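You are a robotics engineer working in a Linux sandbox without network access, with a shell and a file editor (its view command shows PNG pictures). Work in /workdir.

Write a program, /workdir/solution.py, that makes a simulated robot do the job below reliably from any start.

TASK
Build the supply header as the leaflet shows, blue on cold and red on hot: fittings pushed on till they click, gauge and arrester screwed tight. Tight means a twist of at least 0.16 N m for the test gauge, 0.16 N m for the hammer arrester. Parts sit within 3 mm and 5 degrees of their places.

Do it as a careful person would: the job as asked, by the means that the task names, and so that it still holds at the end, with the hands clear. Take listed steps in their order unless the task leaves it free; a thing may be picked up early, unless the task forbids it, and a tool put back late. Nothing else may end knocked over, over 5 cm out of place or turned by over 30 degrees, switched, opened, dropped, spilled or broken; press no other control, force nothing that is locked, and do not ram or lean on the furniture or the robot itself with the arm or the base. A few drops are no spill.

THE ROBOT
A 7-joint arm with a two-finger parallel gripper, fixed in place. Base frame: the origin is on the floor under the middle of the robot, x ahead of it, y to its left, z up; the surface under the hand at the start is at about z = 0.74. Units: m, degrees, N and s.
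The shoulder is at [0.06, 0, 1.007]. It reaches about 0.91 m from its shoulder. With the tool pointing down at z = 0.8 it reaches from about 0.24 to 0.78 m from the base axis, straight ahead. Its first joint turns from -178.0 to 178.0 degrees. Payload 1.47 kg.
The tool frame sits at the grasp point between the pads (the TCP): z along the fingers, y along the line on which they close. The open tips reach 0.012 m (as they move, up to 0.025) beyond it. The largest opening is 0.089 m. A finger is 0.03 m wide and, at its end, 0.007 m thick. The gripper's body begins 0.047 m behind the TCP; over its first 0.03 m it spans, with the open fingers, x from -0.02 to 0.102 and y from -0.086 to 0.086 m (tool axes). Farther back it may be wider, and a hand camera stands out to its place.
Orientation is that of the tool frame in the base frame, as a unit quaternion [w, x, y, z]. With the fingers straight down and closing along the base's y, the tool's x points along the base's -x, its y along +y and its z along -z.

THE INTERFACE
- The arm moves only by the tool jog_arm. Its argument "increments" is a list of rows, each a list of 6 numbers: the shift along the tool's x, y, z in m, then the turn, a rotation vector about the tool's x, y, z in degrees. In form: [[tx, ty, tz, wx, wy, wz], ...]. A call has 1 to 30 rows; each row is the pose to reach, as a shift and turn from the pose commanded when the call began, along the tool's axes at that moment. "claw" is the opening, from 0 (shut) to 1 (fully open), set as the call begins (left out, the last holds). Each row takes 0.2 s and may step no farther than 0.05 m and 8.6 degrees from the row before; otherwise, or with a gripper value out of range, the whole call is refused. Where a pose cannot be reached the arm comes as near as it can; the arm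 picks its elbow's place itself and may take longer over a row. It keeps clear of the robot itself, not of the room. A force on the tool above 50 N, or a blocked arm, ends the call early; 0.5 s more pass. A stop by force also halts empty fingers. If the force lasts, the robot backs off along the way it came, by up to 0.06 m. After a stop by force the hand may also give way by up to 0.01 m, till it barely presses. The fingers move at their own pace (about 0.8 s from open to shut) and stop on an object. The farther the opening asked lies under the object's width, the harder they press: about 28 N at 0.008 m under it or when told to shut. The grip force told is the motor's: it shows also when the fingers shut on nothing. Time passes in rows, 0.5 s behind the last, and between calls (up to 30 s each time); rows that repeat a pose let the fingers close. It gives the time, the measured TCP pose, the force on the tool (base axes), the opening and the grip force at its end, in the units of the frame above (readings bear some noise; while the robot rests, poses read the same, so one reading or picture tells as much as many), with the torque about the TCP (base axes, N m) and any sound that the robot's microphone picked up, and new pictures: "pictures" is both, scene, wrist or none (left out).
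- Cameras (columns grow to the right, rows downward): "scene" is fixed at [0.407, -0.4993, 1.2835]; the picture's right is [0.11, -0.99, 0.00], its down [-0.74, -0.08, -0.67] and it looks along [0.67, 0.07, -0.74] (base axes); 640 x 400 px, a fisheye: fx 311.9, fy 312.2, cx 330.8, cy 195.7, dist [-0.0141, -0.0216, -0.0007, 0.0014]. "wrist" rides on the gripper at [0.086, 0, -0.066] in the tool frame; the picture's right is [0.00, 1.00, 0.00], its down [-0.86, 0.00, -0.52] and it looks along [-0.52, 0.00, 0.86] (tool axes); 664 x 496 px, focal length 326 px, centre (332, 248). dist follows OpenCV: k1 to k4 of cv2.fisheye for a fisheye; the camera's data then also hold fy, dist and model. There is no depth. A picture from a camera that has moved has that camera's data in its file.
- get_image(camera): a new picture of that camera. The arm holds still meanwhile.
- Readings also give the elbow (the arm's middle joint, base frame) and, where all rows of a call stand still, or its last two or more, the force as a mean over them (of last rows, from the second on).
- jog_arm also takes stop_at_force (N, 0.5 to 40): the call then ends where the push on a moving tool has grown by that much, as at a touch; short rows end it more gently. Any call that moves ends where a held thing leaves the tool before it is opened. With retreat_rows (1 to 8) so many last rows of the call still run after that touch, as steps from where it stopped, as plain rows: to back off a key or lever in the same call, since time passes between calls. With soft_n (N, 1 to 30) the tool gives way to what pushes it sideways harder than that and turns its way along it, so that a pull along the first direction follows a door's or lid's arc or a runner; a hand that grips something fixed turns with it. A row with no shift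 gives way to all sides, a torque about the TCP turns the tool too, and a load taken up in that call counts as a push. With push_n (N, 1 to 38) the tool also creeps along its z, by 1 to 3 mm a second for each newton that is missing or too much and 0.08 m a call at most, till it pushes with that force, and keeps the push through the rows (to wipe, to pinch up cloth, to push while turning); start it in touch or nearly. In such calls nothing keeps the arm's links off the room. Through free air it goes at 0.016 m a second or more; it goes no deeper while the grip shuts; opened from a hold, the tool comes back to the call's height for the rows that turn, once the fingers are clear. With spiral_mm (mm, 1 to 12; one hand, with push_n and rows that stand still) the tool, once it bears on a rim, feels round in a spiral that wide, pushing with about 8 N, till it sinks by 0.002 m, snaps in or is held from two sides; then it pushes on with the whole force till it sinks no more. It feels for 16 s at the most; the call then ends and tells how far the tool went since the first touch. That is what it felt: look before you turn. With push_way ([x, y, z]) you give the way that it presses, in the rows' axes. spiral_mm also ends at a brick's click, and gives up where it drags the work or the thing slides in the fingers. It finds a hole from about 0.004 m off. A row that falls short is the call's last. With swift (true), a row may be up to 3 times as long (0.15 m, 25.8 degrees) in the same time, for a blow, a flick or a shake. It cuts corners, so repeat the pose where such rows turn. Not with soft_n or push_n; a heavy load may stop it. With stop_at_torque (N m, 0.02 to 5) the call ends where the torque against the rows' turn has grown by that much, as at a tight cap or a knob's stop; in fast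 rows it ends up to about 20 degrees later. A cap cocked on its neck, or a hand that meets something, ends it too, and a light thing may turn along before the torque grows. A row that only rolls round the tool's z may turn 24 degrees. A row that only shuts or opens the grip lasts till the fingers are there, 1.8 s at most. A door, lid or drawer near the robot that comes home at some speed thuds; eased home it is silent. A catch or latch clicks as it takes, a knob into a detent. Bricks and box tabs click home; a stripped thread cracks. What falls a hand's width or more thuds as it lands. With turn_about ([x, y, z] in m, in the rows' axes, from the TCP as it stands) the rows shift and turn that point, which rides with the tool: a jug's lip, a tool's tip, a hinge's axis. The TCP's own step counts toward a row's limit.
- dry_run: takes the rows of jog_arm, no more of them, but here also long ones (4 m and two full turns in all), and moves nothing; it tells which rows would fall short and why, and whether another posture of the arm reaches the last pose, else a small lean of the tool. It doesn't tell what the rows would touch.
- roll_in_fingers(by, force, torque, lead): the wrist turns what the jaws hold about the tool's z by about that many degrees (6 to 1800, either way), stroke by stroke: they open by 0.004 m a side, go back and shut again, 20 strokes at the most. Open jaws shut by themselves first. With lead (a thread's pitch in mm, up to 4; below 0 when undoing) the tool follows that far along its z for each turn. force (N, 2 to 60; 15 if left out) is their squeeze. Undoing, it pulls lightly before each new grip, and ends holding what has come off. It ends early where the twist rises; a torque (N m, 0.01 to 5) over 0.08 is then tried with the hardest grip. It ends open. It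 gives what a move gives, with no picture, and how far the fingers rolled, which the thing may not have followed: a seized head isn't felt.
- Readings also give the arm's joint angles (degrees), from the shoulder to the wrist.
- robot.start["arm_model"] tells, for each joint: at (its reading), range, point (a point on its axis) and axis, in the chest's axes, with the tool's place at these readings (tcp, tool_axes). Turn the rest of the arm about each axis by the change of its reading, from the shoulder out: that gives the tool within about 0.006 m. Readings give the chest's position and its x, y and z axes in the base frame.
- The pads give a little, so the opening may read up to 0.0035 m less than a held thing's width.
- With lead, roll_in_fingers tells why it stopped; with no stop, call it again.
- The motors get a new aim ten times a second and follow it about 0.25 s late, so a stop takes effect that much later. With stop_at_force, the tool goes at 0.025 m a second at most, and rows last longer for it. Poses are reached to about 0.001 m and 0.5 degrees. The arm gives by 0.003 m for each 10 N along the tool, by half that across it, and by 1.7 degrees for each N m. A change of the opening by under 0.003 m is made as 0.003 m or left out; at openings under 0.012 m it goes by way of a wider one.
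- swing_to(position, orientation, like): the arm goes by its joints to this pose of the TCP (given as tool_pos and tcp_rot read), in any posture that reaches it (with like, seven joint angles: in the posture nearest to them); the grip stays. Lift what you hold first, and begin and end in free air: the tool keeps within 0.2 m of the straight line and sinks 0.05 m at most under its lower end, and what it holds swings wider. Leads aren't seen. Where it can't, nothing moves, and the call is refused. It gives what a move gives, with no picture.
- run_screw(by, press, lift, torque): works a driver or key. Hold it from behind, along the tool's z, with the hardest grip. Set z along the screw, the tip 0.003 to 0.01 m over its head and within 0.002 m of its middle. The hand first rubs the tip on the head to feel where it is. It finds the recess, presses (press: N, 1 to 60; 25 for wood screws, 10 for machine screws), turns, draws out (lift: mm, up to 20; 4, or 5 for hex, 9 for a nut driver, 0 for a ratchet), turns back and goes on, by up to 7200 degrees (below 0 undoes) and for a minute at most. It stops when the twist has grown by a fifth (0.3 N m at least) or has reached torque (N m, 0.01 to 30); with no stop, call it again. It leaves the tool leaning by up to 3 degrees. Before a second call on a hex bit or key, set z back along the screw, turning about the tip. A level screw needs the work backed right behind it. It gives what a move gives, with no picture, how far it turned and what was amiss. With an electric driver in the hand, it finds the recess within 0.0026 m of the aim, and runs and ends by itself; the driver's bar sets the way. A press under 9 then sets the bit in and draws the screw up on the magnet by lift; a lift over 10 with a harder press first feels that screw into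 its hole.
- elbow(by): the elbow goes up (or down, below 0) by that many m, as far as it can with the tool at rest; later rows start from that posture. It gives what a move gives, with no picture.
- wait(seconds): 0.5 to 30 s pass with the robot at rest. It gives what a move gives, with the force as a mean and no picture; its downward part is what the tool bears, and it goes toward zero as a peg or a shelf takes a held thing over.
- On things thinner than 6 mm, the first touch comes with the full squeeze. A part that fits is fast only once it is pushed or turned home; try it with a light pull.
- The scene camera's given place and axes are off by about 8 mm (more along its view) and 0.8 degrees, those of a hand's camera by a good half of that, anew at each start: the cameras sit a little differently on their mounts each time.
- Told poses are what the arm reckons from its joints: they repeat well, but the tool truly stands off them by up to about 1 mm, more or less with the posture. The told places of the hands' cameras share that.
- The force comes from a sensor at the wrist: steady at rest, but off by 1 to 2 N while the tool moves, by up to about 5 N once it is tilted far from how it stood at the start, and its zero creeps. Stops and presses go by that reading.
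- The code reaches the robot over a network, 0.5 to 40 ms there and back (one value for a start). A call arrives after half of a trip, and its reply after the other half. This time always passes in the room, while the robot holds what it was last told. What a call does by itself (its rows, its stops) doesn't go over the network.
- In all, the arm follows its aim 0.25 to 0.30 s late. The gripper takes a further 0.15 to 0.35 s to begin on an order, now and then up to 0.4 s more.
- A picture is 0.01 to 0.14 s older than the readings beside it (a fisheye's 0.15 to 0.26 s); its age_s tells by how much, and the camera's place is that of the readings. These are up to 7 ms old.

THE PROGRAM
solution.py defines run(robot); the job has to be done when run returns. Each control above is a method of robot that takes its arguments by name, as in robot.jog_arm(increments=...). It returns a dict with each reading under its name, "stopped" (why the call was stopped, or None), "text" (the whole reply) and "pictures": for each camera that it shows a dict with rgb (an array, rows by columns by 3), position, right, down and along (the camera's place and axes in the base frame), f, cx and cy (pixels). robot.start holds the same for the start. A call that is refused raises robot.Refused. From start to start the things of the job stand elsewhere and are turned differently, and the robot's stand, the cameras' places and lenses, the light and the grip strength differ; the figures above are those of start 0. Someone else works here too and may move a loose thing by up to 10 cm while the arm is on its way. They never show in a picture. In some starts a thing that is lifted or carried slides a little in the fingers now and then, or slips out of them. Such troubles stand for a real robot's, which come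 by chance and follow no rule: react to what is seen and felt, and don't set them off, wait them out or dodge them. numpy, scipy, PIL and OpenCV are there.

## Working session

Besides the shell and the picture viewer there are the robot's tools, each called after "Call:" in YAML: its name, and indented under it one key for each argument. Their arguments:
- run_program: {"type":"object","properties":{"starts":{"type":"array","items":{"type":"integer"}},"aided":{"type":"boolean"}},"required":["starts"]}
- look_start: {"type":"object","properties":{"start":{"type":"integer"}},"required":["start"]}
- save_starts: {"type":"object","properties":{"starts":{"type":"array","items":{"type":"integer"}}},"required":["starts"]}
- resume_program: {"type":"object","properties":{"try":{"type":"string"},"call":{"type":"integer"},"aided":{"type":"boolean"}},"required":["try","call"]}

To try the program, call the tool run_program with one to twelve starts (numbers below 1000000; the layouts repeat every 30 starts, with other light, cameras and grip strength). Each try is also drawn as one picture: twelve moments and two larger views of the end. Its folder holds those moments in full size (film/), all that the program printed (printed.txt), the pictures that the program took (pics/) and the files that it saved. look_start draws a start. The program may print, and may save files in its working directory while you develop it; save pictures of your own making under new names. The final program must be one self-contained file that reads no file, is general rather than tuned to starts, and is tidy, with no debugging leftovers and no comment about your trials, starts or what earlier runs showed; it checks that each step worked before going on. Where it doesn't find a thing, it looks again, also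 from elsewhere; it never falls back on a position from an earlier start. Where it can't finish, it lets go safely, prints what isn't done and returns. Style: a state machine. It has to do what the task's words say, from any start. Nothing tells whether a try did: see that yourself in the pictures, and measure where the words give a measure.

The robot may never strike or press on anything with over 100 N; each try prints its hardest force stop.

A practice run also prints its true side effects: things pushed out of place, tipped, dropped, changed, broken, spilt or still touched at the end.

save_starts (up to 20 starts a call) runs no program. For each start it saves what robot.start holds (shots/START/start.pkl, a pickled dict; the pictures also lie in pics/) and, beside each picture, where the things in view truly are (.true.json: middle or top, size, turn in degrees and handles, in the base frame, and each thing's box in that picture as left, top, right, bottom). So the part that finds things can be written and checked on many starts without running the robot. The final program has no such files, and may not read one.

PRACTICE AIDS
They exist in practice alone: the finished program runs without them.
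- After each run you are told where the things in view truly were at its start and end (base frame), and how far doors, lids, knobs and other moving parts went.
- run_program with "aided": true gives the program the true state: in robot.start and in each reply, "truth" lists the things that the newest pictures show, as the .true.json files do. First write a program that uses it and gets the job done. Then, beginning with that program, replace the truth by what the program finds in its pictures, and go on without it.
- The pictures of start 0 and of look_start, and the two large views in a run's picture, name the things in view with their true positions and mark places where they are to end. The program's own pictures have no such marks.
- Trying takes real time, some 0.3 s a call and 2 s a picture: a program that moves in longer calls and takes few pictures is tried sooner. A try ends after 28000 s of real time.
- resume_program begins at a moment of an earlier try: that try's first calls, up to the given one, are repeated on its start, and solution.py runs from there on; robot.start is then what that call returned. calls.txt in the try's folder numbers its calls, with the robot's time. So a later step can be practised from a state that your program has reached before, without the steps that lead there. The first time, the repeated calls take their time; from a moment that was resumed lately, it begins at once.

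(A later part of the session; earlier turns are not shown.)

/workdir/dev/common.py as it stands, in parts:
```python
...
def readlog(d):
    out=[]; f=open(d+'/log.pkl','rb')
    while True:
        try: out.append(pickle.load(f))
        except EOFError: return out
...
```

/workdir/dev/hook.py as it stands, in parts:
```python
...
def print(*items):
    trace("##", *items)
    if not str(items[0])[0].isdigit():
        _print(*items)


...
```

```bash
cd /workdir; cat dev/t10.py dev/gather.py dev/v1.py dev/v2.py; ls runs; cat runs/018_start1/trace.txt | head -70; nproc; free -g
```

```text
from gather import *
C=[c for r in sys.argv[1:] for c in closeups(r) if c.mode=='held']
for c in C:
    c.p=c.picture(); n=int(c.run.split('start')[1]) if 'start' in c.run else 0; c.board=true_layout(n)[0]; c.others=c.scene.solid()
    c.off=sight_seat(c.p,place_of(c.move.target),c.scene.fixtures(),c.part.solid) if c.move.mounts else np.zeros(3)
    c.seat_err=(place_of(SEATS[len(c.scene.mounted)].pose(c.board))-place_of(c.move.target)) if c.move.mounts else np.zeros(3)
def ev(c,grip):
    part=Part(c.kind,c.p.tool@inverse(grip)); k=c.kind
    e=c.truth['centre']-carry(part.pose,np.array([[k.lever/2,0,k.length/2]]))[0]
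    yaw=wrapped(c.truth['yaw']-90-heading(part.pose[:3,0])) if k.lever and not part.lies else 0
    return np.r_[e*1000,angle_between(part.pose[:3,2],c.part.pose[:3,2]),yaw]
rms=lambda a:np.sqrt(np.mean(np.square(a),0)).round(2)
M=[c for c in C if c.move.mounts]
print('prior',rms([ev(c,c.grip) for c in C]),'rel',rms([ev(c,c.grip)[:2]-c.seat_err[:2]*1000 for c in M]),'seat',rms([c.seat_err*1000 for c in M]),rms([(c.seat_err-c.off)*1000 for c in M]))
for trust in (3,10,40):
    S.SP[5]=trust; R=[]
    for c in C: g,c.m=fit_in_hand(c.p,c.kind,c.grip,c.others,1,(10,5,3,2)); c.e=ev(c,g)
    print(trust,rms([c.e for c in C]),'rel',rms([c.e[:2]-c.seat_err[:2]*1000 for c in M]),rms([c.e[:2]-(c.seat_err-c.off)[:2]*1000 for c in M]))
    if trust==10:
        for c in M: print('  ',c.run,c.call,c.kind.name,round(c.m,2),ev(c,c.grip).round(1),c.e.round(1),((c.seat_err-c.off)*1000).round(1)[:2])
    for name,D in (('z4',shift(0,0,.004)),('p4',shift(0,0,.012)@turn(Y,4)@shift(0,0,-.012))):
        print('   ',name,rms([ev(c,c.grip@D) for c in M]),rms([ev(c,fit_in_hand(c.p,c.kind,c.grip@D,c.others,1,(10,5,3,2))[0]) for c in M]))
# gather.py run... : cache close-ups (picture args, scene, believed part, truth) in tmp/close_<run>.pkl is too big; build lazily instead
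from common import *
def closeups(name):
    d=sorted(glob.glob(f'/workdir/runs/{name}*'))[0]; P=pics_of(d)
    for i in P:
        st=state_at(d,i)
        if not st or not st.move or not P[i][3]: continue
        k=st.move.part.kind; held=st.grip is not None; sc=st.scene
        mode='held' if held else 'loose' if st.move.part in sc.loose else 'mounted'
        part=Part(k,P[i][1]@inverse(st.grip)) if held else st.move.part if mode=='loose' else Part(k,st.move.target)
        c=carry(part.pose,np.array([[k.lever/2,0,k.length/2]]))[0]
        t=min((t for t in P[i][3] if NAMES.get(t['name']) is k),key=lambda t:norm(c-t['centre']))
        yield types.SimpleNamespace(run=name,call=i,kind=k,mode=mode,part=part,truth=t,err=t['centre']-c,scene=sc,grip=st.grip,snap=P[i][:3],move=st.move,
            picture=lambda a=P[i],sc=sc:Picture(*a[:3],sc.mount,sc.solid()))
# v1.py run call... : picture + classes + candidates of the kind being fetched
from common import *
d=sorted(glob.glob(f'/workdir/runs/{sys.argv[1]}*'))[0]; P=pics_of(d); ims=[]
for i in map(int,sys.argv[2:]):
    st=state_at(d,i); sc=st.scene; k=st.move.part.kind
    p=Picture(*P[i][:3],sc.mount,sc.solid()); ims+=[overlay(p,sc.solid()),classes(p)]
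    se=Search([p],sc.solid(st.move.part))
    print(i,k.name,st.move.part.middle,se.rate(k.fine_skin,st.move.part.pose[None]).ravel()/(k.length*k.radius))
    for c in se.candidates(k,sc.floor): print('  ',c.middle,round(c.tilt),se.rate(c.kind.fine_skin,c.pose[None]).ravel()/(k.length*k.radius))
tiles(ims,2,'../tmp/a.png',0.8)
# v2.py run : believed vs true pose of the part being handled at each picture
from common import *
d=sorted(glob.glob(f'/workdir/runs/{sys.argv[1]}*'))[0]; P=pics_of(d)
for i in P:
    st=state_at(d,i)
    if not st or not st.move or not P[i][3]: continue
    k=st.move.part.kind; held=st.grip is not None
    part=Part(k,P[i][1]@inverse(st.grip)) if held else st.move.part if st.move.part in st.scene.loose else Part(k,st.move.target)
    c=carry(part.pose,np.array([[k.lever/2,0,k.length/2]]))[0]
    t=min((t for t in P[i][3] if NAMES.get(t['name']) is k),key=lambda t:norm(c-t['centre']))
    yaw=round(wrapped(t['yaw']-90-heading(part.pose[:3,2 if part.lies else 0])),1) if k.lever or part.lies else ''
    print(i,k.name,'held' if held else 'loose' if part is st.move.part else 'mounted',((t['centre']-c)*1000).round(1),'tilt',t['tilt'],round(part.tilt,1),'yaw',yaw)
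002_start1
004_start0
005_start0
006_start0
007_start0
008_start0
009_start0
010_start6
011_start0
011_start4
012_start0
012_start1
012_start2
012_start3
012_start4
012_start5
012_start6
012_start7
012_start8
012_start9
013_start10
013_start11
013_start12
013_start13
013_start14
013_start15
013_start16
013_start17
013_start18
013_start19
014_start20
014_start21
014_start22
014_start23
014_start24
014_start25
014_start26
014_start27
014_start28
014_start29
015_start0
016_start0
017_start0
018_start1
018_start2
[48] ## found 16 parts
[54] see hammer arrester 0.53 [0.6, 0.1, 0.2, 0.2, -0.0, -0.6]
[60] grip 28.5mm 29.0mm 14.93 [0.5, 0.2, 0.4]
[68] hand 0.61 [-0.7, 0.1, 1.2, -0.0, -1.8, -0.0]
[69] down True [0.5, -0.3, -0.1] [-0.1, 0.5, 0.6]
[77] see hammer arrester 0.58 [-0.2, -4.0, 0.1, 0.0, 0.0, 0.1]
[83] grip 28.5mm 29.0mm 30.48 [-0.2, -0.1, 0.4]
[87] hand 0.41 [-2.1, 0.4, 2.1, -0.0, 0.6, 0.0]
[88] down True [0.1, 0.0, 1.1] [-1.1, -0.4, 0.4]
[98] see hammer arrester 0.57 [0.2, -0.4, 0.0, 0.0, 0.0, -0.0]
[104] grip 28.5mm 29.0mm 0.26 [-0.3, 0.3, 0.2]
[112] hand 0.53 [-3.0, 0.1, 3.5, -0.0, 0.8, -0.0]
[112] seat [0.0, 0.0, 0.0]
[117] touch 7.7mm [2.7, 1.3, -1.4]
[118] roll 3.0mm 1060.00 None
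[119] roll 1.7mm 339.00 the twist at the wrist rose to the torque asked for
[122] check 0.62 [0.5, 0.4, 0.0, 0.0, 0.0, 0.0]
[122] ## 1: hammer arrester is on
[129] see test gauge 0.43 [-0.1, -0.1, -0.0, 0.0, -0.0, -0.0]
[135] grip 49.2mm 50.0mm 14.70 [0.0, 0.4, 0.4]
[142] hand 0.76 [-1.1, 0.2, 1.4, 0.0, 1.4, -0.0]
[146] down True [0.7, 0.6, 0.0] [-0.2, 0.1, 0.8]
[154] see test gauge 0.62 [0.8, -0.0, 0.0, 0.0, -0.0, 0.0]
[160] grip 49.2mm 50.0mm 0.41 [0.4, -0.1, -0.1]
[167] hand 0.52 [-2.4, 0.4, 2.4, -0.0, 3.0, -0.0]
[167] seat [0.0, 0.0, 0.0]
[169] touch 9.8mm [1.2, 0.5, -1.2]
[170] spiral 7.6mm stopped in row 3: it sank and bears again, or is held from two sides; the commanded pose is now the measured one [-0.0002, 0.0, -0.0001] [0.6, -0.2, 0.7]
[171] roll 3.5mm 1080.00 None
[172] roll 2.7mm 310.00 the twist at the wrist rose to the torque asked for
[175] check 0.24 [-0.2, 0.6, 0.0, 0.0, 0.0, 0.0]
[175] ## 2: test gauge is on
[183] see end cap 0.47 [1.5, -1.5, 0.0, -0.0, 0.0, -0.0]
[187] grip 24.8mm 26.0mm 0.0mm [-0.2, 0.0, 0.5]
[195] hand 0.88 [-1.3, 0.1, 0.8, 0.0, -0.5, -0.0]
[195] seat [-0.6, -0.1, -0.0]
[200] touch 15.7mm [1.5, 0.1, -0.6]
[201] spiral 1.0mm None [0.0018, 0.0006, -0.0005] [-17.9, -5.2, 13.4]
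[209] top 1.0mm 0.0mm [-0.2, -0.2, 1.0]
[210] push 0.8mm [-1.5, -0.1, 16.8] 0
[211] push 0.7mm [0.5, -0.1, 25.4] 0
[212] push -0.2mm [-0.1, 0.2, 36.4] 1
[214] check 0.84 [0.3, -0.2, 0.0, 0.0, 0.0, 0.0]
[214] ## 3: end cap is on
[221] see end cap 0.55 [2.3, 1.8, 0.0, 0.0, -0.0, -0.0]
[227] grip 25.2mm 26.0mm 0.26 [0.2, 0.2, 0.2]
[234] hand 0.85 [-1.7, 0.2, 1.0, 0.0, -0.6, -0.0]
[234] seat [0.4, 0.3, -0.0]
[239] touch 18.4mm [0.8, 0.2, 0.5]
[240] spiral 1.1mm stopped in row 3: it sank and bears again, or is held from two sides; the commanded pose is now the measured one [0.001, 0.0009, -0.008] [1.7, -0.5, 0.8]
[248] top 1.1mm 0.0mm [-0.1, 0.0, 0.5]
[249] push 0.9mm [-1.7, -0.4, 17.2] 0
[250] push 0.7mm [-1.5, -1.2, 25.9] 0
[251] push -0.3mm [-0.4, 0.9, 36.5] 1
[253] check 0.82 [0.4, 0.4, 0.0, 0.0, 0.0, 0.0]
[253] ## 4: end cap is on
[261] see blue valve 0.54 [0.2, 0.6, -0.1, -0.3, -0.0, -0.5]
[267] grip 40.7mm 40.0mm 30.16 [0.0, 0.1, -0.3]
[276] hand 0.48 [-2.7, 2.3, 4.9, 4.1, 11.8, -2.9]
[278] down True [-0.2, 0.9, 1.5] [1.0, 0.0, 0.6]
[289] see blue valve 0.65 [1.2, -0.1, 0.0, 0.0, -0.0, 0.5]
[295] grip 25.9mm 26.0mm 0.16 [0.1, -0.7, 0.2]
[303] hand 0.54 [-0.7, 0.4, -0.4, -0.0, -0.1, 3.6]
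[303] seat [-1.0, 0.2, 0.0]
[308] touch 0.9mm [0.2, -0.1, 0.4]
[316] top 1.2mm 0.0mm [-0.2, -0.1, 0.5]
[317] push 0.6mm [-2.7, -1.0, 17.3] 0
[318] push -0.2mm [-1.8, -1.2, 27.1] 1
[320] check 0.69 [-0.9, -0.2, 0.0, 0.0, 0.0, 0.0]
[320] ## 5: blue valve is on
2
               total        used        free      shared  buff/cache   available
Mem:               3           0           3           0           0           3
Swap:              0           0           0
```

```bash
cd /workdir/dev; export OMP_NUM_THREADS=1 OPENBLAS_NUM_THREADS=1; python - <<'E'
from common import *
import collections
for d in ('018_start1','018_start2','017_start0','009_start0','008_start0'):
    try: L=readlog('/workdir/runs/'+d)
    except Exception as e: print(d,e); continue
    print(d,collections.Counter(str(r.get('heard')) for n,a,r in L if isinstance(r,dict)))
    print(collections.Counter(str(r.get('stopped'))[:150] for n,a,r in L if isinstance(r,dict)))
L=readlog('/workdir/runs/018_start1')
for i in (117,118,119): print(L[i][0],L[i][1] if i>117 else '',L[i][2]['text'])
E
ls /workdir/runs/018_start1; grep -rn "pop" /workdir/runs/00[5-9]*/printed.txt | head
```

```text
018_start1 Counter({'None': 845, 'snap': 14})
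Counter({'None': 816, "stopped in row 13: the force on the tool changed by as much as was asked; the commanded pose now lies on the row's line, as far along as the tool got": 7, "stopped in row 14: the force on the tool changed by as much as was asked; the commanded pose now lies on the row's line, as far along as the tool got": 6, "stopped in row 11: the force on the tool changed by as much as was asked; the commanded pose now lies on the row's line, as far along as the tool got": 6, 'stopped in row 3: it sank and bears again, or is held from two sides; the commanded pose is now the measured one': 4, "stopped in row 9: the force on the tool changed by as much as was asked; the commanded pose now lies on the row's line, as far along as the tool got": 4, "stopped in row 26: the force on the tool changed by as much as was asked; the commanded pose now lies on the row's line, as far along as the tool got": 3, "stopped in row 8: the force on the tool changed by as much as was asked; the commanded pose now lies on the row's line, as far along as the tool got": 2, 'the twist at the wrist rose to the torque asked for': 2, "stopped in row 10: the force on the tool changed by as much as was asked; the commanded pose now lies on the row's line, as far along as the tool got": 2, "stopped in row 25: the force on the tool changed by as much as was asked; the commanded pose now lies on the row's line, as far along as the tool got": 2, "stopped in row 12: the force on the tool changed by as much as was asked; the commanded pose now lies on the row's line, as far along as the tool got": 2, "stopped in row 7: the force on the tool changed by as much as was asked; the commanded pose now lies on the row's line, as far along as the tool got": 1, "stopped in row 6: the force on the tool changed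 by as much as was asked; the commanded pose now lies on the row's line, as far along as the tool got": 1, "stopped in row 27: the force on the tool changed by as much as was asked; the commanded pose now lies on the row's line, as far along as the tool got": 1})
018_start2 Counter({'None': 322, 'snap': 3})
Counter({'None': 311, "stopped in row 11: the force on the tool changed by as much as was asked; the commanded pose now lies on the row's line, as far along as the tool got": 4, 'the twist at the wrist rose to the torque asked for': 2, "stopped in row 12: the force on the tool changed by as much as was asked; the commanded pose now lies on the row's line, as far along as the tool got": 2, "stopped in row 9: the force on the tool changed by as much as was asked; the commanded pose now lies on the row's line, as far along as the tool got": 1, "stopped in row 7: the force on the tool changed by as much as was asked; the commanded pose now lies on the row's line, as far along as the tool got": 1, "stopped in row 6: the force on the tool changed by as much as was asked; the commanded pose now lies on the row's line, as far along as the tool got": 1, 'stopped in row 3: it sank and bears again, or is held from two sides; the commanded pose is now the measured one': 1, "stopped in row 8: the force on the tool changed by as much as was asked; the commanded pose now lies on the row's line, as far along as the tool got": 1, "stopped in row 24: the force on the tool changed by as much as was asked; the commanded pose now lies on the row's line, as far along as the tool got": 1})
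017_start0 Counter({'None': 361, 'snap': 3})
Counter({'None': 347, "stopped in row 11: the force on the tool changed by as much as was asked; the commanded pose now lies on the row's line, as far along as the tool got": 3, "stopped in row 13: the force on the tool changed by as much as was asked; the commanded pose now lies on the row's line, as far along as the tool got": 3, 'the twist at the wrist rose to the torque asked for': 2, "stopped in row 8: the force on the tool changed by as much as was asked; the commanded pose now lies on the row's line, as far along as the tool got": 2, 'stopped in row 3: it sank and bears again, or is held from two sides; the commanded pose is now the measured one': 2, "stopped in row 14: the force on the tool changed by as much as was asked; the commanded pose now lies on the row's line, as far along as the tool got": 1, "stopped in row 4: the force on the tool changed by as much as was asked; the commanded pose now lies on the row's line, as far along as the tool got": 1, "stopped in row 26: the force on the tool changed by as much as was asked; the commanded pose now lies on the row's line, as far along as the tool got": 1, "stopped in row 10: the force on the tool changed by as much as was asked; the commanded pose now lies on the row's line, as far along as the tool got": 1, "stopped in row 17: the force on the tool changed by as much as was asked; the commanded pose now lies on the row's line, as far along as the tool got": 1})
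009_start0 [Errno 2] No such file or directory: '/workdir/runs/009_start0/log.pkl'
008_start0 [Errno 2] No such file or directory: '/workdir/runs/008_start0/log.pkl'
jog_arm  t: 165.5
tool_pos: [0.5703, 0.26, 0.8744]
tcp_rot: [-0.004, 0.966, 0.257, 0.004]
wrist_force: [2.7, 1.3, -1.4]
ft_torque: [-0.02, -0.08, -0.01]
opening: 0.0285
grasp_force: 27.8
joint angles: [5.0, 26.6, 25.6, 100.1, -13.2, 55.8, 5.7]
elbow: [0.2312, 0.0379, 1.2481]
joints allow a turn about the tool's z of: [180.0, -200.0]
chest position: [-0.0001, -0.0, 1.007]
chest axes: [[1.0, 0.0, -0.0001], [0.0, 1.0, 0.0], [0.0001, 0.0, 1.0]]
stopped in row 8: the force on the tool changed by as much as was asked; the commanded pose now lies on the row's line, as far along as the tool got
roll_in_fingers {'by': 1800, 'torque': 0.22, 'lead': 1.8} t: 229.4
tool_pos: [0.57, 0.2598, 0.8697]
tcp_rot: [-0.004, -0.415, 0.91, -0.006]
wrist_force: [0.5, -0.1, 0.0]
mean force: [0.39, 0.12, -0.04]
ft_torque: [0.02, 0.08, 0.0]
opening: 0.0425
grasp_force: 0.1
joint angles: [37.3, 25.8, -11.6, 99.5, 5.2, 55.8, 154.7]
elbow: [0.2049, 0.097, 1.2478]
chest position: [-0.0002, -0.0, 1.007]
chest axes: [[1.0, 0.0, 0.0], [0.0, 1.0, 0.0], [0.0, 0.0, 1.0]]
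fingers rolled: 1060.0
strokes: 7
roll_in_fingers {'by': 1800, 'torque': 0.22, 'lead': 1.8} t: 265.1
tool_pos: [0.5699, 0.26, 0.8684]
tcp_rot: [0.006, 0.723, -0.691, 0.005]
wrist_force: [0.1, 0.0, 0.1]
mean force: [0.22, 0.06, 0.3]
ft_torque: [-0.01, 0.01, 0.0]
opening: 0.0425
grasp_force: 0.0
joint angles: [41.1, 26.3, -16.1, 99.4, 7.5, 55.8, 109.7]
elbow: [0.2021, 0.1043, 1.247]
chest position: [-0.0002, -0.0, 1.007]
chest axes: [[1.0, 0.0, 0.0], [0.0, 1.0, 0.0], [0.0, 0.0, 1.0]]
fingers rolled: 339.0
strokes: 4
stopped: the twist at the wrist rose to the torque asked for
calls.txt
film
film.png
log.pkl
pics
printed.txt
solution.py
states.pkl
trace.txt
/workdir/runs/007_start0/printed.txt:25:pull t 80.8 [0.5703, -0.0757, 0.82] F [-4.5, -0.4, -2.4] T [0.05, 0.08, -0.01] op 0.0236 27.9 ['heard: pop', 'stops so far: 1, the hardest at 50 N'] {'heard': 'pop', 'stops so far': '1, the hardest at 50 N'}
```

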